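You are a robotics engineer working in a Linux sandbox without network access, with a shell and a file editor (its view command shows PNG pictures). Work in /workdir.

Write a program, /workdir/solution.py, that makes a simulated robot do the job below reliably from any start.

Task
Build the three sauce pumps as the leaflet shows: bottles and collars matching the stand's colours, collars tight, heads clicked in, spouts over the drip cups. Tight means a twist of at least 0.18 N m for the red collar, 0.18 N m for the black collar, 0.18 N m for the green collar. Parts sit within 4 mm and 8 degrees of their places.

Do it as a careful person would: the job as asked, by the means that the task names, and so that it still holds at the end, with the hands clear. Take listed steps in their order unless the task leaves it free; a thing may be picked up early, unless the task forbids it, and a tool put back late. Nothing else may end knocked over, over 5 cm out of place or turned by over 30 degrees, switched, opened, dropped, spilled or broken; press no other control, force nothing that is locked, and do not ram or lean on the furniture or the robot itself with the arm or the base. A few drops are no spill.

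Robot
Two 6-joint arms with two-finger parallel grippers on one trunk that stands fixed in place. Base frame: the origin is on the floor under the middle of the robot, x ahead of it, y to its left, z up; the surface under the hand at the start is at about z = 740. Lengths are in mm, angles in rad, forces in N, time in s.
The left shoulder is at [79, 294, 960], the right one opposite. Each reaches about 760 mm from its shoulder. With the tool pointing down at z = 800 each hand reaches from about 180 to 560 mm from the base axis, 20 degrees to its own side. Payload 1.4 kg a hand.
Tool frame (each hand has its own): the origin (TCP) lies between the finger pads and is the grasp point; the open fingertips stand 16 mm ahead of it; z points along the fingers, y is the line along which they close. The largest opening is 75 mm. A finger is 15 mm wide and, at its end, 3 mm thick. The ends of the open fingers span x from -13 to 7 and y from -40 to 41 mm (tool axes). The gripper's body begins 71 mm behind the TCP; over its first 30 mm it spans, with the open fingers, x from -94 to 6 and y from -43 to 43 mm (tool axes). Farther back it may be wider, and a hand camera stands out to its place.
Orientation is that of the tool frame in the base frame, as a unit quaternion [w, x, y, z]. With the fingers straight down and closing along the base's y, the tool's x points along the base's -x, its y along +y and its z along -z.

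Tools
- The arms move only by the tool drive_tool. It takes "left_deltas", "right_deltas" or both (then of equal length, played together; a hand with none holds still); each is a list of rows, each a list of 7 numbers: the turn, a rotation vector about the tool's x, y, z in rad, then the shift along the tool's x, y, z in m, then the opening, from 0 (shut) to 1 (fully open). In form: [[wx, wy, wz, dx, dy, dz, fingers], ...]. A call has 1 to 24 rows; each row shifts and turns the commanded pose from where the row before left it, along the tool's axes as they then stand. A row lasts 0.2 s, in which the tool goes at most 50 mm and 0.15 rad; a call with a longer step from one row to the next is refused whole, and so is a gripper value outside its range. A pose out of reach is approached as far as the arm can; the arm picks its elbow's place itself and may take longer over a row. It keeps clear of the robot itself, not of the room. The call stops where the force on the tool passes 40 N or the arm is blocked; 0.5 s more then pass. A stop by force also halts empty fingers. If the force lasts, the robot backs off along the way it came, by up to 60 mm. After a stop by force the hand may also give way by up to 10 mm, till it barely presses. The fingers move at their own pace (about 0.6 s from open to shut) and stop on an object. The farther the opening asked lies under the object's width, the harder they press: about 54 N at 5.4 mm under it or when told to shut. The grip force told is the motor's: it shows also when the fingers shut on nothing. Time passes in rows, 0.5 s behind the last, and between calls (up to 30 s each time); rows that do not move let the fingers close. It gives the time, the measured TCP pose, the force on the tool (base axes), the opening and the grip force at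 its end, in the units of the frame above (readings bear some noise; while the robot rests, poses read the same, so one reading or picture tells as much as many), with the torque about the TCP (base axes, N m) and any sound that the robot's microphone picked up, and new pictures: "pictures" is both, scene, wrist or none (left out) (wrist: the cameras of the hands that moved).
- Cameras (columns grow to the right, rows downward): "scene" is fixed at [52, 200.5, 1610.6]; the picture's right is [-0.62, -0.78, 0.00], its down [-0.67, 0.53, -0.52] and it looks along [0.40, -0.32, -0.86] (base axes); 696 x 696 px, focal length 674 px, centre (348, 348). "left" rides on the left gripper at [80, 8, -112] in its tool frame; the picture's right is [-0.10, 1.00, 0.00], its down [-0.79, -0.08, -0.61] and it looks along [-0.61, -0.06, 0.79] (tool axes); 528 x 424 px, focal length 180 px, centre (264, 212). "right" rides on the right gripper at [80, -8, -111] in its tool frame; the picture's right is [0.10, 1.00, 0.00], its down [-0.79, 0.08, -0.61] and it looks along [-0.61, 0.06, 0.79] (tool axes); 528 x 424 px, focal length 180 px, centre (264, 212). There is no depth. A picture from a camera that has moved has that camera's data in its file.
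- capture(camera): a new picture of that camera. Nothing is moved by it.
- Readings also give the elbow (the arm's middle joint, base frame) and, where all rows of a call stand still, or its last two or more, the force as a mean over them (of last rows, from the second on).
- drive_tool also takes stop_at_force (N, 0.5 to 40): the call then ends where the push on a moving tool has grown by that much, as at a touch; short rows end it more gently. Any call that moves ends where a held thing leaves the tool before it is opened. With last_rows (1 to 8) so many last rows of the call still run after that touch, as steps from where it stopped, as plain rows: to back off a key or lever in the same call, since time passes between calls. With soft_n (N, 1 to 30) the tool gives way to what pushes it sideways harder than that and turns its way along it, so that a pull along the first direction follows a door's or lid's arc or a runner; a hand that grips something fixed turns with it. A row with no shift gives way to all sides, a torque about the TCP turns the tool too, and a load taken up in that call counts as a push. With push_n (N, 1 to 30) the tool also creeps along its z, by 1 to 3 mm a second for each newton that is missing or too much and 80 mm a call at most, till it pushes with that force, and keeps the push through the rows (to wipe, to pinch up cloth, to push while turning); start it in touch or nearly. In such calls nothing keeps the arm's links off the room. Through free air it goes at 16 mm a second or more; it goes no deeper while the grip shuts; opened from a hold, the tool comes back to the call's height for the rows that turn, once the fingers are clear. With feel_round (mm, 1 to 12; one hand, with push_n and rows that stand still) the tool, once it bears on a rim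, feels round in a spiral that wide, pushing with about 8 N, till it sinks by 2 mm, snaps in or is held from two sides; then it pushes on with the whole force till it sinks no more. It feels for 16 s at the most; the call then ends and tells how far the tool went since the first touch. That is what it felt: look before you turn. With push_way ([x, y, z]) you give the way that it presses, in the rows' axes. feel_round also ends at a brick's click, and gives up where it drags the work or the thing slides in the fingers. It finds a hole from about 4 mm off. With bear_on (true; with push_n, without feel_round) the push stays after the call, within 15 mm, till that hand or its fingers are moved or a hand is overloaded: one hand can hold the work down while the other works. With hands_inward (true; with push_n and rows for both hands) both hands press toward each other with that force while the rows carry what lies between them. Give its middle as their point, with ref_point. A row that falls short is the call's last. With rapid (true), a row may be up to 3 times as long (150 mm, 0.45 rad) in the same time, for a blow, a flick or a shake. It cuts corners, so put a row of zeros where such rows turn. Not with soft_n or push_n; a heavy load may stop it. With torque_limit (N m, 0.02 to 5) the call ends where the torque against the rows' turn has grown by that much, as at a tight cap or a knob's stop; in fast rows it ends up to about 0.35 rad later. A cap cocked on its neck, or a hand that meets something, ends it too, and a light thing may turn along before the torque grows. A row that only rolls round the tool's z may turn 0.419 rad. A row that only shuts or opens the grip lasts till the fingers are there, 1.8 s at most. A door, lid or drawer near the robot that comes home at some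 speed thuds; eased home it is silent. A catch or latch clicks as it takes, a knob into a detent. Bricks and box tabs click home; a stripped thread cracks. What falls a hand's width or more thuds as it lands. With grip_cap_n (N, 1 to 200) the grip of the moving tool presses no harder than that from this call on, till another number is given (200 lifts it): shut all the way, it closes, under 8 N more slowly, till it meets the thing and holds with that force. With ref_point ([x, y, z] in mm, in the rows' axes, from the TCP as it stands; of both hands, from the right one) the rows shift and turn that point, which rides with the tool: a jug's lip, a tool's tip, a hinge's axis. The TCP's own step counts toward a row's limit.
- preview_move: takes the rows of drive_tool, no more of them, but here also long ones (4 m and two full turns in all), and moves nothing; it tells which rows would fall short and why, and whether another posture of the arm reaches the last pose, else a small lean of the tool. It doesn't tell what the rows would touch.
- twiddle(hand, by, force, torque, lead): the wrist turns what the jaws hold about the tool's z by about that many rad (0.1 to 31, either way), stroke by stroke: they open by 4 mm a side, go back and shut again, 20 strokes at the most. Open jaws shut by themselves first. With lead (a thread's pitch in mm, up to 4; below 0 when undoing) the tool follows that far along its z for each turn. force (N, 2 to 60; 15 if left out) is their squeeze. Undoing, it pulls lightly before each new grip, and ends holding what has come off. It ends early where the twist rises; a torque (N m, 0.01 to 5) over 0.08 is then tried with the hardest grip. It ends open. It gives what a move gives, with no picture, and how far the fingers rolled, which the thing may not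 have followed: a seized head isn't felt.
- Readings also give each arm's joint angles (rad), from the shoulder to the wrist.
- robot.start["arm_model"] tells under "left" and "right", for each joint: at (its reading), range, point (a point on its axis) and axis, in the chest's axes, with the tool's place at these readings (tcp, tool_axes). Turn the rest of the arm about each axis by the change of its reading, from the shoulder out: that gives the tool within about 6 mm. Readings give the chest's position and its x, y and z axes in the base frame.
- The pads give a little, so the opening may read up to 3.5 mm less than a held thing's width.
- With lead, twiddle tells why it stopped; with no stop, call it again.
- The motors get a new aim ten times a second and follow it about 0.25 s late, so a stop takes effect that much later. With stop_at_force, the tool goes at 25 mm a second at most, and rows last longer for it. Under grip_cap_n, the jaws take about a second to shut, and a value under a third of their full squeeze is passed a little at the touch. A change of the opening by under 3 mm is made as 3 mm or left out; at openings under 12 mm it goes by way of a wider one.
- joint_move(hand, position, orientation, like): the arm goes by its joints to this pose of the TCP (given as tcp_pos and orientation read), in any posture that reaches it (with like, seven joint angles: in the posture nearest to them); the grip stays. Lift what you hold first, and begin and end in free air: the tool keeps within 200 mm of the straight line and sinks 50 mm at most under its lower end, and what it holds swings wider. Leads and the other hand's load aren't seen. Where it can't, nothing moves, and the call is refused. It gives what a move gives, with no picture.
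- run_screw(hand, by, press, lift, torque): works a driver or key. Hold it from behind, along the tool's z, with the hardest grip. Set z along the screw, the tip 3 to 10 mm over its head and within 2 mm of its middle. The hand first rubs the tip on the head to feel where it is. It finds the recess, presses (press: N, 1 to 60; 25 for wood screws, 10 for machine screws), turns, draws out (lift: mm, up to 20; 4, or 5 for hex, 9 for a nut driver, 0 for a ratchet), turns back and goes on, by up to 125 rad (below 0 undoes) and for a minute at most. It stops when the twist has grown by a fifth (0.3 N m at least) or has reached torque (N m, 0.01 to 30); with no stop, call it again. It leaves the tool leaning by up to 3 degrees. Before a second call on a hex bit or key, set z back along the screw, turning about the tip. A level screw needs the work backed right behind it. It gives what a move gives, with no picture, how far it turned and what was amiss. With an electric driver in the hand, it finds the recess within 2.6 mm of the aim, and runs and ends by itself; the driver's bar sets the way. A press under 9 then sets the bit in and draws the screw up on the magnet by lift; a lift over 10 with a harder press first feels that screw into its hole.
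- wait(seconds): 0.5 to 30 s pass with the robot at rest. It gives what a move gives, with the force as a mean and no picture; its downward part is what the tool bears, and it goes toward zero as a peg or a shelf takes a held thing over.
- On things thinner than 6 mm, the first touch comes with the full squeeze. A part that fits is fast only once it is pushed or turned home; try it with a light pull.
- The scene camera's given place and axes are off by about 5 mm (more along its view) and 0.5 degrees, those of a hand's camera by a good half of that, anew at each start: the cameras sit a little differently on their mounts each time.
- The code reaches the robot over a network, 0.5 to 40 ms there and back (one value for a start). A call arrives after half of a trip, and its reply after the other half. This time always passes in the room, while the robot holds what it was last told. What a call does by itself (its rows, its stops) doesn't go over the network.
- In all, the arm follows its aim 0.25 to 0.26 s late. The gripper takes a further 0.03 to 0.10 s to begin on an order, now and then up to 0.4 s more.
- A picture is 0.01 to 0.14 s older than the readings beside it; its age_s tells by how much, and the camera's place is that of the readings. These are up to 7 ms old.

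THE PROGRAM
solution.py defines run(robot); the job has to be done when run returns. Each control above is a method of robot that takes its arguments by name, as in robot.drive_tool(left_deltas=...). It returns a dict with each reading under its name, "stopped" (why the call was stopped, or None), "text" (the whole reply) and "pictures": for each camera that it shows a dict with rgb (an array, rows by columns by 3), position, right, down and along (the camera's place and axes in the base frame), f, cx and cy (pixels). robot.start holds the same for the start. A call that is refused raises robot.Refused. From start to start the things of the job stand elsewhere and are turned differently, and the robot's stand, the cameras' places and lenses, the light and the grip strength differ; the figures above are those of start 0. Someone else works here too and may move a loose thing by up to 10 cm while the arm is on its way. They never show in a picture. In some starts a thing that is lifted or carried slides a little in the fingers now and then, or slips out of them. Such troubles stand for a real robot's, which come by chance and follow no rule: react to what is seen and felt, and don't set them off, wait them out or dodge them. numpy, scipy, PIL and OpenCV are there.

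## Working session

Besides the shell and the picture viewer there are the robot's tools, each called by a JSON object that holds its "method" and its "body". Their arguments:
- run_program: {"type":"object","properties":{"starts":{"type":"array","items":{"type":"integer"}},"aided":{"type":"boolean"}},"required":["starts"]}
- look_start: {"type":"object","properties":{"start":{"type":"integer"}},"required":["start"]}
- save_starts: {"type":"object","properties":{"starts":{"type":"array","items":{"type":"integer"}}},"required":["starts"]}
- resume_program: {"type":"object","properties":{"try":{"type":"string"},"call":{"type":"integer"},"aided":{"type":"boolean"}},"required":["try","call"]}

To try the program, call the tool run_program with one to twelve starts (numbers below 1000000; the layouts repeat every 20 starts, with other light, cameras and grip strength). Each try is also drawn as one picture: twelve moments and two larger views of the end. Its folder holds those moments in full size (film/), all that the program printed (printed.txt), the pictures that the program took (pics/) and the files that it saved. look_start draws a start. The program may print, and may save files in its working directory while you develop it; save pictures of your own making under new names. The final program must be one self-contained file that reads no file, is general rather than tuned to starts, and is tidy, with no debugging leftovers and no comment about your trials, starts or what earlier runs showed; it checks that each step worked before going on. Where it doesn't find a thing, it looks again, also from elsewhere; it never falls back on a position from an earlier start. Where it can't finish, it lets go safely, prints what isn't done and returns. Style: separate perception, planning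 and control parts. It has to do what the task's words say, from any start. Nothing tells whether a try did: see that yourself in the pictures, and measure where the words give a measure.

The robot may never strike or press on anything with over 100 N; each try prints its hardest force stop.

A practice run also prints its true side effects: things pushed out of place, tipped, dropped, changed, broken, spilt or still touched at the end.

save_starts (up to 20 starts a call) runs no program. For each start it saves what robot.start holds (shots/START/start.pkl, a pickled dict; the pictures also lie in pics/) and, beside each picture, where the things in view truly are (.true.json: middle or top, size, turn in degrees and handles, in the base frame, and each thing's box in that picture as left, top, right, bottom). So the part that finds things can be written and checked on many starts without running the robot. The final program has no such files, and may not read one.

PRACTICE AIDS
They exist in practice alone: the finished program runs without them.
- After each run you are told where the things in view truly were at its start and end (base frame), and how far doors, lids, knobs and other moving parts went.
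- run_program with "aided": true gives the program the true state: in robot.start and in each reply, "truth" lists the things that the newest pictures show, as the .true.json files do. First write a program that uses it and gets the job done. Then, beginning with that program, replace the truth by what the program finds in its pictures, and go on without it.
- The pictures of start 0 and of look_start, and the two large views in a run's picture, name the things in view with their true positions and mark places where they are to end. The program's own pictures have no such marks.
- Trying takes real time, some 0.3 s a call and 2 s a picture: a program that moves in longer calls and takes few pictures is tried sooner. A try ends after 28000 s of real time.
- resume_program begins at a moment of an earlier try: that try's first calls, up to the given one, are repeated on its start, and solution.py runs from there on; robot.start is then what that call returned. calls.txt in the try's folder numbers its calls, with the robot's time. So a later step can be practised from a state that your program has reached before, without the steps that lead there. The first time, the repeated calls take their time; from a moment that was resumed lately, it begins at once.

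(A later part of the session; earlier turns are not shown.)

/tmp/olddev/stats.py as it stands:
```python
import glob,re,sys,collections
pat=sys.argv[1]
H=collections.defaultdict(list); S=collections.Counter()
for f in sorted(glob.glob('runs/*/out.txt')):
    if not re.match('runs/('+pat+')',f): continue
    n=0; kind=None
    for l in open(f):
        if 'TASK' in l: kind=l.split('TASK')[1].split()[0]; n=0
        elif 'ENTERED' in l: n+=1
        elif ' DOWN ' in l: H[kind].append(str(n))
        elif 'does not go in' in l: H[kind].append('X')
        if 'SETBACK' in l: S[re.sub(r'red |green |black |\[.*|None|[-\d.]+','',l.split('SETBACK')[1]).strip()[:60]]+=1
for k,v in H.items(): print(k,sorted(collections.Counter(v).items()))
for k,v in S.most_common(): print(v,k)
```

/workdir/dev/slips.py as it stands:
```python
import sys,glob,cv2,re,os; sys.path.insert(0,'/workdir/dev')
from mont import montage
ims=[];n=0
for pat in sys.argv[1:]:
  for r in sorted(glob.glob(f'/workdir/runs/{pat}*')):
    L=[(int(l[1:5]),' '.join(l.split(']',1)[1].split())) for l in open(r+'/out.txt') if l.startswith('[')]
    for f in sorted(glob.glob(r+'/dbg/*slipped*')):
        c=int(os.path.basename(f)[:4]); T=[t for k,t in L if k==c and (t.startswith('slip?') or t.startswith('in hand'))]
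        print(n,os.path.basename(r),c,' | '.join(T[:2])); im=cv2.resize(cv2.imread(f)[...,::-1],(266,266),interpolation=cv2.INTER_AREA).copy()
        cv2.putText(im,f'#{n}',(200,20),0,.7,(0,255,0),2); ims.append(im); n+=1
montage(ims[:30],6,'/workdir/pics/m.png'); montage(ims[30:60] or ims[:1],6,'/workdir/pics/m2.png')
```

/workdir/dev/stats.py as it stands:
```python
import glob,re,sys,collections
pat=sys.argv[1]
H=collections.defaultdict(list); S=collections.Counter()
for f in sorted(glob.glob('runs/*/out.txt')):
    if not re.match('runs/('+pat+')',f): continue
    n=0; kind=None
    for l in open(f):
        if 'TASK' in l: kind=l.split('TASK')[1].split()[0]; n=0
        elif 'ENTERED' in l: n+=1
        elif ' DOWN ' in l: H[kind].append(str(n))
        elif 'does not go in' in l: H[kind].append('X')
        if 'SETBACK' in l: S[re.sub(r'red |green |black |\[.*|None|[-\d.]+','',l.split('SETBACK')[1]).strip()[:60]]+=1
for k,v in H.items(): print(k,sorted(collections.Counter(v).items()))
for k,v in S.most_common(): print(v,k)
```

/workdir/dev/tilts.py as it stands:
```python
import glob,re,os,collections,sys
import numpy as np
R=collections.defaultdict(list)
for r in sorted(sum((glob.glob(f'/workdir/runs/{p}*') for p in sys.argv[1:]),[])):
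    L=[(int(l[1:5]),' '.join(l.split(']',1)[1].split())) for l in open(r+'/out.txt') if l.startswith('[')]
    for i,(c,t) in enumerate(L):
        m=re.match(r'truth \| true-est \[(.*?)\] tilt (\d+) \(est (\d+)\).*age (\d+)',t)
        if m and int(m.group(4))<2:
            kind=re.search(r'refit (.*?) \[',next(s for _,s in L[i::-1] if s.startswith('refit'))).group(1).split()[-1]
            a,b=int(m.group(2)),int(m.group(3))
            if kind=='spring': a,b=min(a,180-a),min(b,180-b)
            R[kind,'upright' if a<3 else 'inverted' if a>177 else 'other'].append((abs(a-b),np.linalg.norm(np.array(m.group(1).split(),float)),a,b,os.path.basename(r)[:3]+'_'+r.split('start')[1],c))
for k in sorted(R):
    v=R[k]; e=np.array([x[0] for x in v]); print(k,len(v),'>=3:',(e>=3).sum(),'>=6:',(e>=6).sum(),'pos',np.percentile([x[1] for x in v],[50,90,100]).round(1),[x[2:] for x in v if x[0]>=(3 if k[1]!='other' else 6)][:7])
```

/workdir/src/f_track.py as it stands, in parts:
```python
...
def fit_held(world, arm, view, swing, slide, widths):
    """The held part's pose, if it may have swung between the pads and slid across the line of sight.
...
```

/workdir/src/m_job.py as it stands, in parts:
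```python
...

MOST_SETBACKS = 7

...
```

```bash
cd /workdir && sed -i 's/^MOST_SETBACKS = 7/MOST_SETBACKS = 9/' src/m_job.py
python dev/mk.py dev
```

```text
(no output)
```

{"method": "run_program", "body": {"starts": [160,163,166,167,168,174,175,176,177,178,171,164], "aided": true}}

```text
start 160: the program ran to its end; ended at 1226 s after 1002 calls; force stops 0; side effects: none; picture: runs/048_start160/film.png
truly, at the start (base frame, mm): red bottle middle [504.0, 114.0, 802.0], turned 72.0 degrees; pump tube middle [582.0, -368.0, 765.0], turned 12.0 degrees; spring middle [673.0, -444.0, 758.0], turned 175.0 degrees; drip cup middle [319.0, -198.0, 756.0], turned 167.0 degrees; black bottle middle [608.0, 36.0, 802.0], turned 72.0 degrees; pump tube middle [410.0, -357.0, 762.0], turned -51.0 degrees; spring middle [672.0, -324.0, 747.0], turned -90.0 degrees; drip cup middle [469.0, 10.0, 760.0], turned 177.0 degrees; green bottle middle [610.0, 115.0, 802.0], turned -90.0 degrees; pump tube middle [615.0, -500.0, 816.0], turned -90.0 degrees; spring middle [471.0, -542.0, 768.0], turned -133.0 degrees; drip cup middle [365.0, 26.0, 760.0], turned -90.0 degrees; red collar middle [359.0, 131.0, 758.0], turned -92.0 degrees; pump head middle [377.0, -428.0, 760.0], turned -178.0 degrees; black collar middle [301.0, -17.0, 748.0], turned 26.0 degrees; pump head middle [382.0, -271.0, 760.0], turned 85.0 degrees
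truly, at the end (base frame, mm): red bottle middle [548.0, -112.0, 810.0], turned 0.0 degrees; pump tube middle [547.0, -273.0, 828.0], turned -3.0 degrees; drip cup middle [480.0, -272.0, 768.0], turned -103.0 degrees; black bottle middle [547.0, -192.0, 810.0], turned 0.0 degrees; pump tube middle [547.0, -112.0, 828.0], turned 47.0 degrees; spring middle [548.0, -192.0, 882.0], turned 90.0 degrees; drip cup middle [481.0, -112.0, 768.0], turned 167.0 degrees; green bottle middle [547.0, -273.0, 810.0], turned 180.0 degrees; pump tube middle [547.0, -192.0, 828.0], turned -102.0 degrees; spring middle [548.0, -112.0, 882.0], turned 119.0 degrees; drip cup middle [480.0, -192.0, 768.0], turned 100.0 degrees; red collar middle [548.0, -112.0, 858.0], turned -104.0 degrees; pump head middle [518.0, -273.0, 897.0], turned -90.0 degrees; black collar middle [547.0, -192.0, 858.0], turned 78.0 degrees; pump head middle [518.0, -191.0, 897.0], turned -92.0 degrees; green collar middle [547.0, -273.0, 858.0], turned 163.0 degrees
All three pumps are built.

start 163: the program ran to its end; ended at 1621 s after 1298 calls; force stops 0; side effects: none; picture: runs/048_start163/film.png
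truly, at the start (base frame, mm): red bottle middle [625.0, 155.0, 802.0], turned 170.0 degrees; pump tube middle [446.0, -323.0, 762.0], turned -45.0 degrees; spring middle [460.0, -86.0, 768.0], turned 123.0 degrees; drip cup middle [358.0, -3.0, 750.0], turned 156.0 degrees; black bottle middle [742.0, 306.0, 792.0], turned 162.0 degrees; pump tube middle [726.0, -140.0, 751.0], turned -167.0 degrees; spring middle [718.0, -286.0, 758.0], turned 101.0 degrees; drip cup middle [397.0, 79.0, 760.0], turned -151.0 degrees; green bottle middle [476.0, 309.0, 802.0], turned -175.0 degrees; pump tube middle [700.0, -349.0, 758.0], turned -147.0 degrees; spring middle [415.0, -408.0, 758.0], turned -30.0 degrees; drip cup middle [539.0, 123.0, 760.0], turned -171.0 degrees; red collar middle [366.0, 175.0, 754.0], turned 61.0 degrees; pump head middle [397.0, -146.0, 757.0], turned -124.0 degrees; black collar middle [581.0, 237.0, 758.0], turned 144.0 degrees; pump head middle [467.0, -241.0, 760.0], turned -121.0 degrees
truly, at the end (base frame, mm): red bottle middle [599.0, 36.0, 810.0], turned 179.0 degrees; pump tube middle [599.0, 37.0, 828.0], turned 149.0 degrees; spring middle [600.0, 37.0, 882.0], turned 113.0 degrees; drip cup middle [531.0, -122.0, 768.0], turned 82.0 degrees; black bottle middle [598.0, -44.0, 810.0], turned 89.0 degrees; pump tube middle [599.0, -44.0, 828.0], turned -11.0 degrees; spring middle [599.0, -123.0, 882.0], turned 50.0 degrees; drip cup middle [532.0, -42.0, 768.0], turned -106.0 degrees; green bottle middle [597.0, -123.0, 810.0], turned 179.0 degrees; pump tube middle [598.0, -123.0, 828.0], turned 128.0 degrees; drip cup middle [533.0, 38.0, 768.0], turned 175.0 degrees; red collar middle [599.0, 36.0, 858.0], turned -138.0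 degrees; pump head middle [570.0, 37.0, 897.0], turned -90.0 degrees; black collar middle [598.0, -44.0, 858.0], turned -55.0 degrees; pump head middle [570.0, -45.0, 897.0], turned -88.0 degrees; green collar middle [597.0, -123.0, 858.0], turned -160.0 degrees
All three pumps are built.

start 166: the program ran to its end; ended at 1573 s after 1175 calls; force stops 0; side effects: none; picture: runs/048_start166/film.png
truly, at the start (base frame, mm): red bottle middle [523.0, 59.0, 802.0], turned 139.0 degrees; pump tube middle [530.0, -277.0, 761.0], turned 55.0 degrees; spring middle [441.0, -303.0, 768.0], turned 111.0 degrees; drip cup middle [634.0, -85.0, 760.0], turned -45.0 degrees; black bottle middle [610.0, 60.0, 802.0], turned -90.0 degrees; pump tube middle [556.0, -391.0, 762.0], turned 103.0 degrees; spring middle [681.0, -418.0, 758.0], turned 24.0 degrees; drip cup middle [354.0, 24.0, 760.0], turned 11.0 degrees; green bottle middle [723.0, 156.0, 767.0], turned 179.0 degrees; pump tube middle [596.0, -516.0, 755.0], turned 56.0 degrees; spring middle [417.0, -494.0, 768.0], turned -130.0 degrees; drip cup middle [339.0, -119.0, 760.0], turned -48.0 degrees; red collar middle [573.0, 205.0, 758.0], turned 97.0 degrees; pump head middle [638.0, -244.0, 760.0], turned -82.0 degrees; black collar middle [319.0, 139.0, 755.0], turned -116.0 degrees; pump head middle [338.0, -197.0, 754.0], turned 106.0 degrees
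truly, at the end (base frame, mm): red bottle middle [547.0, -62.0, 810.0], turned 90.0 degrees; pump tube middle [546.0, -222.0, 828.0], turned 93.0 degrees; spring middle [547.0, -141.0, 882.0], turned 127.0 degrees; drip cup middle [480.0, -61.0, 768.0], turned -80.0 degrees; black bottle middle [547.0, -141.0, 810.0], turned -90.0 degrees; pump tube middle [546.0, -62.0, 828.0], turned 118.0 degrees; spring middle [547.0, -222.0, 882.0], turned 58.0 degrees; drip cup middle [480.0, -142.0, 768.0], turned -153.0 degrees; green bottle middle [546.0, -222.0, 810.0], turned -91.0 degrees; pump tube middle [546.0, -141.0, 828.0], turned 134.0 degrees; spring middle [547.0, -61.0, 882.0], turned 135.0 degrees; drip cup middle [479.0, -221.0, 768.0], turned -150.0 degrees; red collar middle [547.0, -62.0, 858.0], turned -157.0 degrees; pump head middle [517.0, -221.0, 897.0], turned -92.0 degrees; black collar middle [547.0, -141.0, 858.0], turned -3.0 degrees; pump head middle [517.0, -61.0, 897.0], turned -92.0 degrees
All three pumps are built.

start 167: the program ran to its end; ended at 1242 s after 1023 calls; force stops 0; side effects: none; picture: runs/048_start167/film.png
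truly, at the start (base frame, mm): red bottle middle [481.0, -21.0, 802.0], turned -9.0 degrees; pump tube middle [549.0, -350.0, 815.0], turned 98.0 degrees; spring middle [611.0, -392.0, 758.0], turned 75.0 degrees; drip cup middle [333.0, -77.0, 760.0], turned -93.0 degrees; black bottle middle [565.0, 35.0, 802.0], turned 127.0 degrees; pump tube middle [276.0, -357.0, 755.0], turned 103.0 degrees; spring middle [558.0, -302.0, 768.0], turned 61.0 degrees; drip cup middle [263.0, -66.0, 755.0], turned 66.0 degrees; green bottle middle [508.0, 146.0, 802.0], turned -78.0 degrees; pump tube middle [517.0, -467.0, 762.0], turned 32.0 degrees; spring middle [362.0, -589.0, 758.0], turned 109.0 degrees; drip cup middle [376.0, 57.0, 760.0], turned 114.0 degrees; red collar middle [293.0, 15.0, 758.0], turned 42.0 degrees; pump head middle [326.0, -278.0, 760.0], turned -179.0 degrees; black collar middle [293.0, -165.0, 758.0], turned -112.0 degrees; pump head middle [375.0, -386.0, 760.0], turned -29.0 degrees
truly, at the end (base frame, mm): red bottle middle [497.0, -111.0, 810.0], turned -90.0 degrees; pump tube middle [497.0, -112.0, 828.0], turned -14.0 degrees; drip cup middle [431.0, -192.0, 768.0], turned 65.0 degrees; black bottle middle [497.0, -192.0, 810.0], turned 89.0 degrees; pump tube middle [496.0, -272.0, 828.0], turned -71.0 degrees; spring middle [498.0, -192.0, 882.0], turned 76.0 degrees; drip cup middle [431.0, -271.0, 768.0], turned -120.0 degrees; green bottle middle [497.0, -272.0, 810.0], turned -90.0 degrees; pump tube middle [497.0, -192.0, 828.0], turned 168.0 degrees; drip cup middle [430.0, -111.0, 768.0], turned 100.0 degrees; red collar middle [497.0, -111.0, 858.0], turned -34.0 degrees; pump head middle [467.0, -272.0, 897.0], turned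 -90.0 degrees; black collar middle [497.0, -192.0, 858.0], turned 119.0 degrees; pump head middle [468.0, -111.0, 897.0], turned -91.0 degrees; green collar middle [497.0, -272.0, 858.0], turned -107.0 degrees; pump head middle [468.0, -192.0, 897.0], turned -90.0 degrees
All three pumps are built.

start 168: the program ran to its end; ended at 1565 s after 1342 calls; force stops 0; side effects: none; picture: runs/048_start168/film.png
truly, at the start (base frame, mm): red bottle middle [498.0, 57.0, 802.0], turned -103.0 degrees; pump tube middle [654.0, -408.0, 755.0], turned 27.0 degrees; spring middle [668.0, -314.0, 753.0], turned 139.0 degrees; drip cup middle [365.0, -180.0, 760.0], turned -90.0 degrees; black bottle middle [601.0, -18.0, 802.0], turned 72.0 degrees; pump tube middle [664.0, -247.0, 752.0], turned -25.0 degrees; spring middle [405.0, -364.0, 768.0], turned 25.0 degrees; drip cup middle [390.0, -91.0, 760.0], turned -19.0 degrees; green bottle middle [683.0, 76.0, 792.0], turned 1.0 degrees; pump tube middle [615.0, -550.0, 816.0], turned -90.0 degrees; spring middle [551.0, -649.0, 758.0], turned 138.0 degrees; drip cup middle [325.0, -10.0, 758.0], turned -87.0 degrees; red collar middle [349.0, 55.0, 758.0], turned -10.0 degrees; pump head middle [384.0, -413.0, 760.0], turned -23.0 degrees; black collar middle [464.0, -73.0, 758.0], turned 18.0 degrees; pump head middle [392.0, -274.0, 760.0], turned 84.0 degrees
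truly, at the end (base frame, mm): red bottle middle [548.0, -162.0, 810.0], turned -180.0 degrees; pump tube middle [547.0, -321.0, 828.0], turned -98.0 degrees; spring middle [548.0, -241.0, 882.0], turned -115.0 degrees; drip cup middle [480.0, -322.0, 768.0], turned -29.0 degrees; black bottle middle [548.0, -241.0, 810.0], turned 0.0 degrees; pump tube middle [548.0, -162.0, 828.0], turned -137.0 degrees; spring middle [549.0, -162.0, 882.0], turned -137.0 degrees; drip cup middle [481.0, -162.0, 768.0], turned 160.0 degrees; green bottle middle [547.0, -321.0, 810.0], turned 89.0 degrees; pump tube middle [548.0, -242.0, 828.0], turned -116.0 degrees; drip cup middle [481.0, -242.0, 768.0], turned 139.0 degrees; red collar middle [548.0, -162.0, 858.0], turned -41.0 degrees; pump head middle [519.0, -161.0, 897.0], turned -91.0 degrees; black collar middle [548.0, -241.0, 858.0], turned -46.0 degrees; pump head middle [519.0, -241.0, 897.0], turned -91.0 degrees; green collar middle [547.0, -321.0, 858.0], turned 31.0 degrees
All three pumps are built.

start 174: the program ran to its end; ended at 1318 s after 1081 calls; force stops 0; side effects: none; picture: runs/048_start174/film.png
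truly, at the start (base frame, mm): red bottle middle [520.0, 116.0, 802.0], turned 149.0 degrees; pump tube middle [399.0, -319.0, 762.0], turned -176.0 degrees; spring middle [620.0, -205.0, 768.0], turned 34.0 degrees; drip cup middle [520.0, -26.0, 760.0], turned 85.0 degrees; black bottle middle [623.0, -21.0, 802.0], turned 169.0 degrees; pump tube middle [440.0, -367.0, 762.0], turned 116.0 degrees; spring middle [661.0, -459.0, 758.0], turned 114.0 degrees; drip cup middle [341.0, 141.0, 760.0], turned 86.0 degrees; green bottle middle [642.0, 87.0, 802.0], turned -92.0 degrees; pump tube middle [615.0, -500.0, 816.0], turned -90.0 degrees; spring middle [479.0, -503.0, 768.0], turned 24.0 degrees; drip cup middle [362.0, -150.0, 760.0], turned -9.0 degrees; red collar middle [384.0, -53.0, 758.0], turned 116.0 degrees; pump head middle [322.0, -392.0, 755.0], turned 140.0 degrees; black collar middle [390.0, 69.0, 758.0], turned -10.0 degrees; pump head middle [440.0, -415.0, 760.0], turned 12.0 degrees
truly, at the end (base frame, mm): red bottle middle [547.0, -112.0, 810.0], turned 90.0 degrees; pump tube middle [547.0, -112.0, 828.0], turned 26.0 degrees; drip cup middle [481.0, -112.0, 768.0], turned 80.0 degrees; black bottle middle [547.0, -193.0, 810.0], turned 180.0 degrees; pump tube middle [546.0, -274.0, 828.0], turned 130.0 degrees; drip cup middle [480.0, -272.0, 768.0], turned -111.0 degrees; green bottle middle [546.0, -273.0, 810.0], turned 179.0 degrees; pump tube middle [547.0, -192.0, 828.0], turned -14.0 degrees; spring middle [547.0, -112.0, 882.0], turned 133.0 degrees; drip cup middle [480.0, -192.0, 768.0], turned -102.0 degrees; red collar middle [547.0, -112.0, 858.0], turned -98.0 degrees; pump head middle [518.0, -111.0, 897.0],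 turned -92.0 degrees; black collar middle [547.0, -193.0, 858.0], turned -93.0 degrees; pump head middle [517.0, -273.0, 897.0], turned -91.0 degrees; green collar middle [546.0, -273.0, 858.0], turned 162.0 degrees; pump head middle [518.0, -192.0, 897.0], turned -91.0 degrees
All three pumps are built.

start 175: the program ran to its end; ended at 1376 s after 1065 calls; force stops 0; side effects: none; picture: runs/048_start175/film.png
truly, at the start (base frame, mm): red bottle middle [548.0, 156.0, 802.0], turned 59.0 degrees; pump tube middle [346.0, -277.0, 762.0], turned 112.0 degrees; spring middle [385.0, -356.0, 768.0], turned 54.0 degrees; drip cup middle [257.0, -123.0, 750.0], turned -129.0 degrees; black bottle middle [424.0, 99.0, 802.0], turned 28.0 degrees; pump tube middle [565.0, -395.0, 816.0], turned -90.0 degrees; spring middle [611.0, -409.0, 758.0], turned -177.0 degrees; drip cup middle [341.0, 16.0, 760.0], turned -26.0 degrees; green bottle middle [638.0, 201.0, 792.0], turned 170.0 degrees; pump tube middle [565.0, -450.0, 816.0], turned -90.0 degrees; spring middle [362.0, -486.0, 768.0], turned 73.0 degrees; drip cup middle [259.0, 66.0, 750.0], turned 15.0 degrees; red collar middle [300.0, 141.0, 758.0], turned 37.0 degrees; pump head middle [322.0, -199.0, 760.0], turned 170.0 degrees; black collar middle [463.0, 201.0, 758.0], turned -60.0 degrees; pump head middle [485.0, -316.0, 760.0], turned -38.0 degrees
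truly, at the end (base frame, mm): red bottle middle [496.0, -63.0, 810.0], turned 0.0 degrees; pump tube middle [497.0, -63.0, 828.0], turned 55.0 degrees; spring middle [498.0, -142.0, 882.0], turned -54.0 degrees; drip cup middle [430.0, -142.0, 768.0], turned 13.0 degrees; black bottle middle [496.0, -142.0, 810.0], turned -1.0 degrees; pump tube middle [496.0, -222.0, 828.0], turned 45.0 degrees; drip cup middle [430.0, -62.0, 768.0], turned -17.0 degrees; green bottle middle [496.0, -221.0, 810.0], turned 90.0 degrees; pump tube middle [497.0, -142.0, 828.0], turned 172.0 degrees; drip cup middle [430.0, -222.0, 768.0], turned 50.0 degrees; red collar middle [496.0, -63.0, 858.0], turned 178.0 degrees; pump head middle [468.0, -63.0, 897.0], turned -90.0 degrees; black collar middle [496.0, -142.0, 858.0], turned 35.0 degrees; pump head middle [468.0, -142.0, 897.0], turned -90.0 degrees; green collar middle [496.0, -221.0, 858.0], turned -25.0 degrees; pump head middle [467.0, -221.0, 897.0], turned -92.0 degrees
All three pumps are built.

start 176: the program ran to its end; ended at 1268 s after 1050 calls; force stops 0; side effects: none; picture: runs/048_start176/film.png
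truly, at the start (base frame, mm): red bottle middle [479.0, 8.0, 802.0], turned -131.0 degrees; pump tube middle [531.0, -444.0, 761.0], turned -103.0 degrees; spring middle [595.0, -294.0, 768.0], turned -139.0 degrees; drip cup middle [315.0, -130.0, 760.0], turned -90.0 degrees; black bottle middle [642.0, 92.0, 792.0], turned 15.0 degrees; pump tube middle [279.0, -444.0, 758.0], turned 22.0 degrees; spring middle [595.0, -262.0, 768.0], turned -104.0 degrees; drip cup middle [315.0, -52.0, 760.0], turned -90.0 degrees; green bottle middle [537.0, 136.0, 802.0], turned -7.0 degrees; pump tube middle [565.0, -500.0, 816.0], turned -90.0 degrees; spring middle [495.0, -575.0, 758.0], turned -131.0 degrees; drip cup middle [307.0, 102.0, 760.0], turned 35.0 degrees; red collar middle [380.0, -10.0, 758.0], turned -90.0 degrees; pump head middle [371.0, -390.0, 773.0], turned -90.0 degrees; black collar middle [252.0, -67.0, 748.0], turned -164.0 degrees; pump head middle [282.0, -246.0, 750.0], turned -112.0 degrees
truly, at the end (base frame, mm): red bottle middle [495.0, -109.0, 810.0], turned 180.0 degrees; pump tube middle [495.0, -270.0, 828.0], turned 115.0 degrees; spring middle [496.0, -270.0, 882.0], turned -137.0 degrees; drip cup middle [429.0, -190.0, 768.0], turned 150.0 degrees; black bottle middle [495.0, -191.0, 810.0], turned 0.0 degrees; pump tube middle [496.0, -109.0, 828.0], turned 64.0 degrees; spring middle [496.0, -191.0, 882.0], turned -120.0 degrees; drip cup middle [429.0, -110.0, 768.0], turned -64.0 degrees; green bottle middle [495.0, -270.0, 810.0], turned -90.0 degrees; pump tube middle [496.0, -191.0, 828.0], turned -81.0 degrees; spring middle [497.0, -109.0, 882.0], turned 136.0 degrees; drip cup middle [429.0, -269.0, 768.0],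 turned -118.0 degrees; red collar middle [495.0, -109.0, 858.0], turned 77.0 degrees; pump head middle [467.0, -108.0, 897.0], turned -91.0 degrees; black collar middle [495.0, -191.0, 858.0], turned -74.0 degrees; pump head middle [466.0, -269.0, 897.0], turned -92.0 degrees
All three pumps are built.

start 177: the program ran to its end; ended at 2045 s after 1310 calls; force stops 0; side effects: none; picture: runs/048_start177/film.png
truly, at the start (base frame, mm): red bottle middle [566.0, 72.0, 802.0], turned -176.0 degrees; pump tube middle [419.0, -365.0, 762.0], turned -91.0 degrees; spring middle [596.0, -402.0, 768.0], turned -120.0 degrees; drip cup middle [259.0, -77.0, 754.0], turned 32.0 degrees; black bottle middle [588.0, -58.0, 802.0], turned -100.0 degrees; pump tube middle [593.0, -164.0, 762.0], turned 145.0 degrees; spring middle [510.0, -333.0, 768.0], turned 83.0 degrees; drip cup middle [294.0, 40.0, 760.0], turned -78.0 degrees; green bottle middle [442.0, 197.0, 802.0], turned 110.0 degrees; pump tube middle [605.0, -484.0, 800.0], turned 32.0 degrees; spring middle [402.0, -531.0, 758.0], turned 85.0 degrees; drip cup middle [303.0, 117.0, 760.0], turned -141.0 degrees; red collar middle [380.0, 40.0, 758.0], turned -90.0 degrees; pump head middle [329.0, -169.0, 760.0], turned 162.0 degrees; black collar middle [380.0, 113.0, 758.0], turned -90.0 degrees; pump head middle [334.0, -290.0, 760.0], turned 140.0 degrees
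truly, at the end (base frame, mm): red bottle middle [499.0, -63.0, 810.0], turned 178.0 degrees; pump tube middle [500.0, -63.0, 828.0], turned 84.0 degrees; spring middle [498.0, -224.0, 882.0], turned 162.0 degrees; drip cup middle [432.0, -223.0, 768.0], turned 162.0 degrees; black bottle middle [499.0, -143.0, 810.0], turned -90.0 degrees; pump tube middle [499.0, -143.0, 828.0], turned 122.0 degrees; drip cup middle [433.0, -143.0, 768.0], turned 61.0 degrees; green bottle middle [498.0, -223.0, 810.0], turned 90.0 degrees; pump tube middle [498.0, -224.0, 828.0], turned 89.0 degrees; spring middle [499.0, -143.0, 882.0], turned 156.0 degrees; drip cup middle [433.0, -63.0, 768.0], turned 30.0 degrees; red collar middle [499.0, -63.0, 858.0], turned -123.0 degrees; pump head middle [469.0, -223.0, 897.0], turned -90.0 degrees; black collar middle [499.0, -143.0, 858.0], turned 72.0 degrees; pump head middle [470.0, -142.0, 897.0], turned -92.0 degrees; green collar middle [498.0, -223.0, 858.0], turned -104.0 degrees
All three pumps are built.

start 178: the program ran to its end; ended at 1532 s after 1195 calls; force stops 0; side effects: none; picture: runs/048_start178/film.png
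truly, at the start (base frame, mm): red bottle middle [631.0, -50.0, 802.0], turned -97.0 degrees; pump tube middle [585.0, -350.0, 761.0], turned -16.0 degrees; spring middle [668.0, -208.0, 752.0], turned -76.0 degrees; drip cup middle [378.0, -178.0, 760.0], turned 75.0 degrees; black bottle middle [537.0, 131.0, 802.0], turned 93.0 degrees; pump tube middle [636.0, -303.0, 760.0], turned 135.0 degrees; spring middle [636.0, -260.0, 768.0], turned 161.0 degrees; drip cup middle [497.0, 49.0, 760.0], turned 31.0 degrees; green bottle middle [649.0, 100.0, 802.0], turned -83.0 degrees; pump tube middle [615.0, -500.0, 816.0], turned -90.0 degrees; spring middle [528.0, -581.0, 758.0], turned 153.0 degrees; drip cup middle [316.0, 59.0, 756.0], turned -57.0 degrees; red collar middle [345.0, 153.0, 758.0], turned 96.0 degrees; pump head middle [549.0, -471.0, 760.0], turned -173.0 degrees; black collar middle [338.0, -25.0, 758.0], turned -51.0 degrees; pump head middle [345.0, -470.0, 754.0], turned 87.0 degrees
truly, at the end (base frame, mm): red bottle middle [546.0, -109.0, 810.0], turned -90.0 degrees; pump tube middle [546.0, -269.0, 828.0], turned 129.0 degrees; spring middle [547.0, -269.0, 882.0], turned -7.0 degrees; drip cup middle [480.0, -270.0, 768.0], turned 129.0 degrees; black bottle middle [546.0, -189.0, 810.0], turned 90.0 degrees; pump tube middle [545.0, -109.0, 828.0], turned 26.0 degrees; drip cup middle [480.0, -110.0, 768.0], turned 5.0 degrees; green bottle middle [546.0, -270.0, 810.0], turned -180.0 degrees; pump tube middle [546.0, -189.0, 828.0], turned -56.0 degrees; drip cup middle [480.0, -190.0, 768.0], turned -148.0 degrees; red collar middle [546.0, -109.0, 858.0], turned 86.0 degrees; pump head middle [517.0, -269.0, 897.0], turned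 -90.0 degrees; black collar middle [546.0, -189.0, 858.0], turned -77.0 degrees; pump head middle [516.0, -108.0, 897.0], turned -91.0 degrees; green collar middle [546.0, -270.0, 858.0], turned 126.0 degrees; pump head middle [517.0, -188.0, 897.0], turned -92.0 degrees
All three pumps are built.

start 171: the program ran to its end; ended at 1497 s after 1137 calls; force stops 0; side effects: none; picture: runs/048_start171/film.png
truly, at the start (base frame, mm): red bottle middle [460.0, 236.0, 802.0], turned -48.0 degrees; pump tube middle [578.0, -103.0, 761.0], turned 123.0 degrees; spring middle [468.0, -335.0, 768.0], turned -134.0 degrees; drip cup middle [283.0, 4.0, 760.0], turned 136.0 degrees; black bottle middle [559.0, 122.0, 802.0], turned 95.0 degrees; pump tube middle [512.0, -267.0, 762.0], turned 60.0 degrees; spring middle [591.0, -183.0, 768.0], turned -176.0 degrees; drip cup middle [288.0, 215.0, 760.0], turned -121.0 degrees; green bottle middle [641.0, 192.0, 792.0], turned -73.0 degrees; pump tube middle [599.0, -402.0, 755.0], turned 78.0 degrees; spring middle [322.0, -440.0, 768.0], turned 94.0 degrees; drip cup middle [345.0, 108.0, 760.0], turned 152.0 degrees; red collar middle [444.0, 151.0, 758.0], turned -147.0 degrees; pump head middle [292.0, -148.0, 758.0], turned 157.0 degrees; black collar middle [587.0, -38.0, 758.0], turned 116.0 degrees; pump head middle [315.0, -342.0, 759.0], turned -170.0 degrees
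truly, at the end (base frame, mm): red bottle middle [495.0, -11.0, 810.0], turned -90.0 degrees; pump tube middle [496.0, -11.0, 828.0], turned 71.0 degrees; spring middle [496.0, -91.0, 882.0], turned -106.0 degrees; drip cup middle [430.0, -170.0, 768.0], turned -32.0 degrees; black bottle middle [496.0, -90.0, 810.0], turned 90.0 degrees; pump tube middle [496.0, -90.0, 828.0], turned 124.0 degrees; spring middle [496.0, -170.0, 882.0], turned -151.0 degrees; drip cup middle [429.0, -90.0, 768.0], turned -178.0 degrees; green bottle middle [496.0, -170.0, 810.0], turned -91.0 degrees; pump tube middle [496.0, -169.0, 828.0], turned 47.0 degrees; spring middle [497.0, -11.0, 882.0], turned -33.0 degrees; drip cup middle [429.0, -10.0, 768.0], turned -54.0 degrees; red collar middle [495.0, -11.0, 858.0], turned -126.0 degrees; pump head middle [467.0, -89.0, 897.0], turned -93.0 degrees; black collar middle [496.0, -90.0, 858.0], turned -180.0 degrees; pump head middle [467.0, -11.0, 897.0], turned -90.0 degrees
All three pumps are built.

start 164: the program ran to its end; ended at 1380 s after 1063 calls; force stops 0; side effects: none; picture: runs/048_start164/film.png
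truly, at the start (base frame, mm): red bottle middle [478.0, 79.0, 802.0], turned -90.0 degrees; pump tube middle [641.0, -292.0, 752.0], turned -157.0 degrees; spring middle [498.0, -299.0, 768.0], turned 34.0 degrees; drip cup middle [259.0, -123.0, 750.0], turned 154.0 degrees; black bottle middle [562.0, 43.0, 802.0], turned -28.0 degrees; pump tube middle [520.0, -380.0, 762.0], turned 41.0 degrees; spring middle [363.0, -294.0, 768.0], turned -147.0 degrees; drip cup middle [273.0, 40.0, 757.0], turned -103.0 degrees; green bottle middle [673.0, 142.0, 767.0], turned 5.0 degrees; pump tube middle [443.0, -442.0, 762.0], turned 175.0 degrees; spring middle [350.0, -471.0, 768.0], turned 52.0 degrees; drip cup middle [500.0, 193.0, 760.0], turned -150.0 degrees; red collar middle [349.0, 16.0, 758.0], turned -89.0 degrees; pump head middle [302.0, -247.0, 760.0], turned 110.0 degrees; black collar middle [412.0, 191.0, 758.0], turned 174.0 degrees; pump head middle [332.0, -368.0, 760.0], turned -111.0 degrees
truly, at the end (base frame, mm): red bottle middle [496.0, -61.0, 810.0], turned -90.0 degrees; pump tube middle [496.0, -219.0, 828.0], turned -71.0 degrees; spring middle [496.0, -219.0, 882.0], turned -107.0 degrees; drip cup middle [429.0, -140.0, 768.0], turned -67.0 degrees; black bottle middle [496.0, -140.0, 810.0], turned -90.0 degrees; pump tube middle [497.0, -140.0, 828.0], turned -10.0 degrees; spring middle [498.0, -140.0, 882.0], turned -154.0 degrees; drip cup middle [429.0, -220.0, 768.0], turned -34.0 degrees; green bottle middle [496.0, -219.0, 810.0], turned 180.0 degrees; pump tube middle [497.0, -60.0, 828.0], turned 131.0 degrees; spring middle [497.0, -60.0, 882.0], turned 95.0 degrees; drip cup middle [429.0, -60.0, 768.0], turned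 10.0 degrees; red collar middle [496.0, -61.0, 858.0], turned -162.0 degrees; pump head middle [467.0, -60.0, 897.0], turned -90.0 degrees; black collar middle [496.0, -140.0, 858.0], turned -120.0 degrees; pump head middle [466.0, -219.0, 897.0], turned -90.0 degrees
All three pumps are built.
```

```bash
cd /workdir; python dev/stats.py 048; python dev/pecks.py spring 048; python dev/pecks.py head 048; python dev/tilts.py 048 | cut -c1-200; grep -h towed runs/048*/out.txt | cut -c20-100
```

```text
drip [('1', 37)]
bottle [('1', 34), ('3', 1), ('4', 1), ('X', 1)]
tube [('1', 35), ('2', 1)]
collar [('1', 25), ('2', 10), ('3', 1)]
spring [('1', 31), ('2', 3), ('3', 1), ('5', 1), ('X', 3)]
head [('1', 28), ('2', 7), ('6', 1)]
6 the head is not clicked in with its spout over the cup
4 the tube is not where it was
3 the bottle is not where it was
3 the spring does not go in
2 out of reach
2 the head is not where it was
2 no way for the tube
2 no tube is to be seen
1 the bottle does not go in
1 no way for the head
1 no tube can be taken
1 the drip cup does not sit right
1 the drip cup is not where it was
1 the tube has left the hand
1 the spring does not sit right
048 164 837 OK hv=0.2 (0.1,-1.2)s.54>(0.6,-3.4,z0.1) (-0.3,1.1)s.54
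048 168 857 OK hv=0.2 (0.2,-0.6)s.8>(-0.3,-1.1,z1.1) (0.3,-0.3)s.83>(-1.1,-0.3,z0.6) (1.1,-0.1)s.81
048 168 903 FAIL hv=2.9 (-0.3,-0.3)s.62>(0.5,1.2,z-0.6) (0.5,-1.6)s.65>(0.5,1.6,z-1.3) (-0.5,-2.2)s.63>(-1.0,0.1,z-0.3) (-0.4,-2.5)s.63>(-0.4,-0.3,z-0.3) (0.9,-1.7)s.63>(1.7,1.2,z-0.2) (-0.9,-1.0)s.6>(-0.9,1.1,z-0.2)
048 168 1065 FAIL hv=9.4 (-0.1,0.1)s.5>(-1.4,1.6,z1.5) (0.7,-0.9)s.53>(-1.0,0.1,z1.2) (1.3,-1.4)s.53>(0.1,0.2,z1.3) (1.0,-1.9)s.59>(1.1,-1.4,z0.8) (0.4,-2.3)s.58>(-0.5,-1.4,z1.1) (1.2,-1.2)s.57>(-0.5,0.3,z1.0)
048 174 733 OK hv=1.0 (0.1,-0.4)s.62>(-0.3,0.9,z-2.2) (0.7,0.8)s.58>(0.3,2.0,z-2.6) (0.8,0.4)s.67>(0.1,2.5,z-2.9) (0.4,-0.5)s.66>(0.1,1.2,z-3.3) (0.2,-0.9)s.64
048 176 677 FAIL hv=1.4 (0.2,0.2)s.58>(1.0,0.1,z-0.8) (-0.6,0.5)s.59>(1.4,-0.0,z-0.9) (-0.9,0.6)s.59>(-0.8,1.2,z-1.2) (-2.1,0.3)s.57>(-0.8,0.3,z-1.9) (-0.8,0.8)s.6>(0.5,0.4,z-1.7) (-0.6,1.3)s.57>(-0.4,1.7,z-2.0)
048 177 1044 OK hv=0.5 (0.0,0.0)s.52>(-0.0,-0.7,z0.1) (0.3,0.6)s.5
048 178 880 OK hv=1.3 (0.2,0.3)s.65>(-0.9,2.4,z0.3) (-0.2,-1.6)s.68
39 first 31 ok 36 hist [ 0 31  3  1  0  1]
048 160 912 OK hv=nan (-0.4,0.0)s.4>(0.3,3.1,z-1.5) (0.4,-2.4)s.36
048 167 822 OK hv=nan (-0.2,-0.1)s.59>(1.2,6.1,z-1.9) (-0.9,-4.0)s.62>(-0.0,0.4,z-1.8) (-0.6,-4.4)s.64>(2.0,0.6,z-1.8) (-1.2,-4.8)s.61>(-0.8,-1.4,z-1.7) (-0.9,-4.5)s.55>(0.4,-0.8,z-1.5) (-1.3,-1.9)s.59
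048 168 1191 OK hv=nan (0.2,0.4)s.52>(-0.4,6.2,z-1.7) (0.6,-3.0)s.55
048 168 1251 OK hv=nan (-0.1,0.4)s.53>(3.0,1.0,z-1.2) (-1.8,-0.9)s.46
048 171 1045 OK hv=nan (0.1,-0.1)s.48>(1.9,3.6,z-1.6) (-1.5,-2.2)s.38
048 175 877 OK hv=nan (-0.3,0.2)s.6>(-2.7,1.3,z-0.8) (1.4,-0.5)s.57
048 178 1062 OK hv=nan (-0.3,0.0)s.48>(0.6,5.4,z-1.5) (-1.3,-3.5)s.48
048 178 1149 OK hv=nan (0.0,0.1)s.49>(0.4,6.5,z-0.7) (-0.4,-3.8)s.52
36 first 28 ok 36 hist [ 0 28  7  0  0  0  1]
('bottle', 'other') 4 >=3: 0 >=6: 0 pos [1.2 3.7 4.7] []
('bottle', 'upright') 41 >=3: 2 >=6: 0 pos [ 1.8 22.9 37.3] [(0, 3, '048_178', 370), (0, 3, '048_178', 374)]
('collar', 'other') 3 >=3: 0 >=6: 0 pos [ 2.3 17.2 20.9] []
('collar', 'upright') 27 >=3: 1 >=6: 0 pos [ 0.5 27.8 37.6] [(0, 3, '048_178', 622)]
('cup', 'other') 7 >=3: 2 >=6: 0 pos [1.1 1.5 1.6] []
('cup', 'upright') 32 >=3: 1 >=6: 0 pos [ 0.4 16.9 33.4] [(0, 3, '048_171', 166)]
('head', 'other') 38 >=3: 4 >=6: 1 pos [  1.7 145.1 282.1] [(3, 90, '048_175', 996)]
('spring', 'other') 9 >=3: 3 >=6: 2 pos [0.7 3.1 3.2] [(70, 64, '048_178', 89), (70, 64, '048_178', 93)]
('spring', 'upright') 34 >=3: 0 >=6: 0 pos [  0.8  96.2 129. ] []
('tube', 'other') 44 >=3: 1 >=6: 0 pos [  1.   30.7 101.5] []
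('tube', 'upright') 8 >=3: 0 >=6: 0 pos [  0.9  90.6 132.2] []
1]   towed [-0.   -0.    4.78 32.55  7.84 -0.  ]
7]   towed [-0.    0.    0.26 -0.84  2.33 -0.  ]
3]   towed [ 0.    0.    7.88 53.06 12.74 -0.  ]
0]   towed [ 0.    0.   10.9  70.79 23.44 -0.  ]
0]   towed [ 0.    0.    0.86 -2.44  2.11 -0.  ]
4]   towed [-0.    0.    4.57 29.69  7.38 -0.  ]
1]   towed [ 0.    0.    0.42 -0.55  2.02 -0.  ]
6]   towed [ 0.    0.    2.1  14.35  3.59 -0.  ]
0]   towed [ 0.    0.    0.07 -0.9   1.43  0.  ]
6]   towed [ 0.   -0.    5.66 38.56  9.71  0.  ]
8]   towed [ 0.   -0.    0.31 -1.71  2.05  0.  ]
6]   towed [ 0.   -0.    6.45 45.63 11.86  0.  ]
1]   towed [ 0.   -0.    0.61 -1.05  2.21  0.  ]
4]   towed [ 0.   -0.    3.37 22.08  4.28  0.  ]
9]   towed [ 0.   -0.    0.2  -1.17  1.31  0.  ]
5]   towed [ 0.   -0.    9.76 64.22 21.57  0.  ]
2]   towed [ 0.   -0.    0.57 -3.37  2.71 -0.  ]
```

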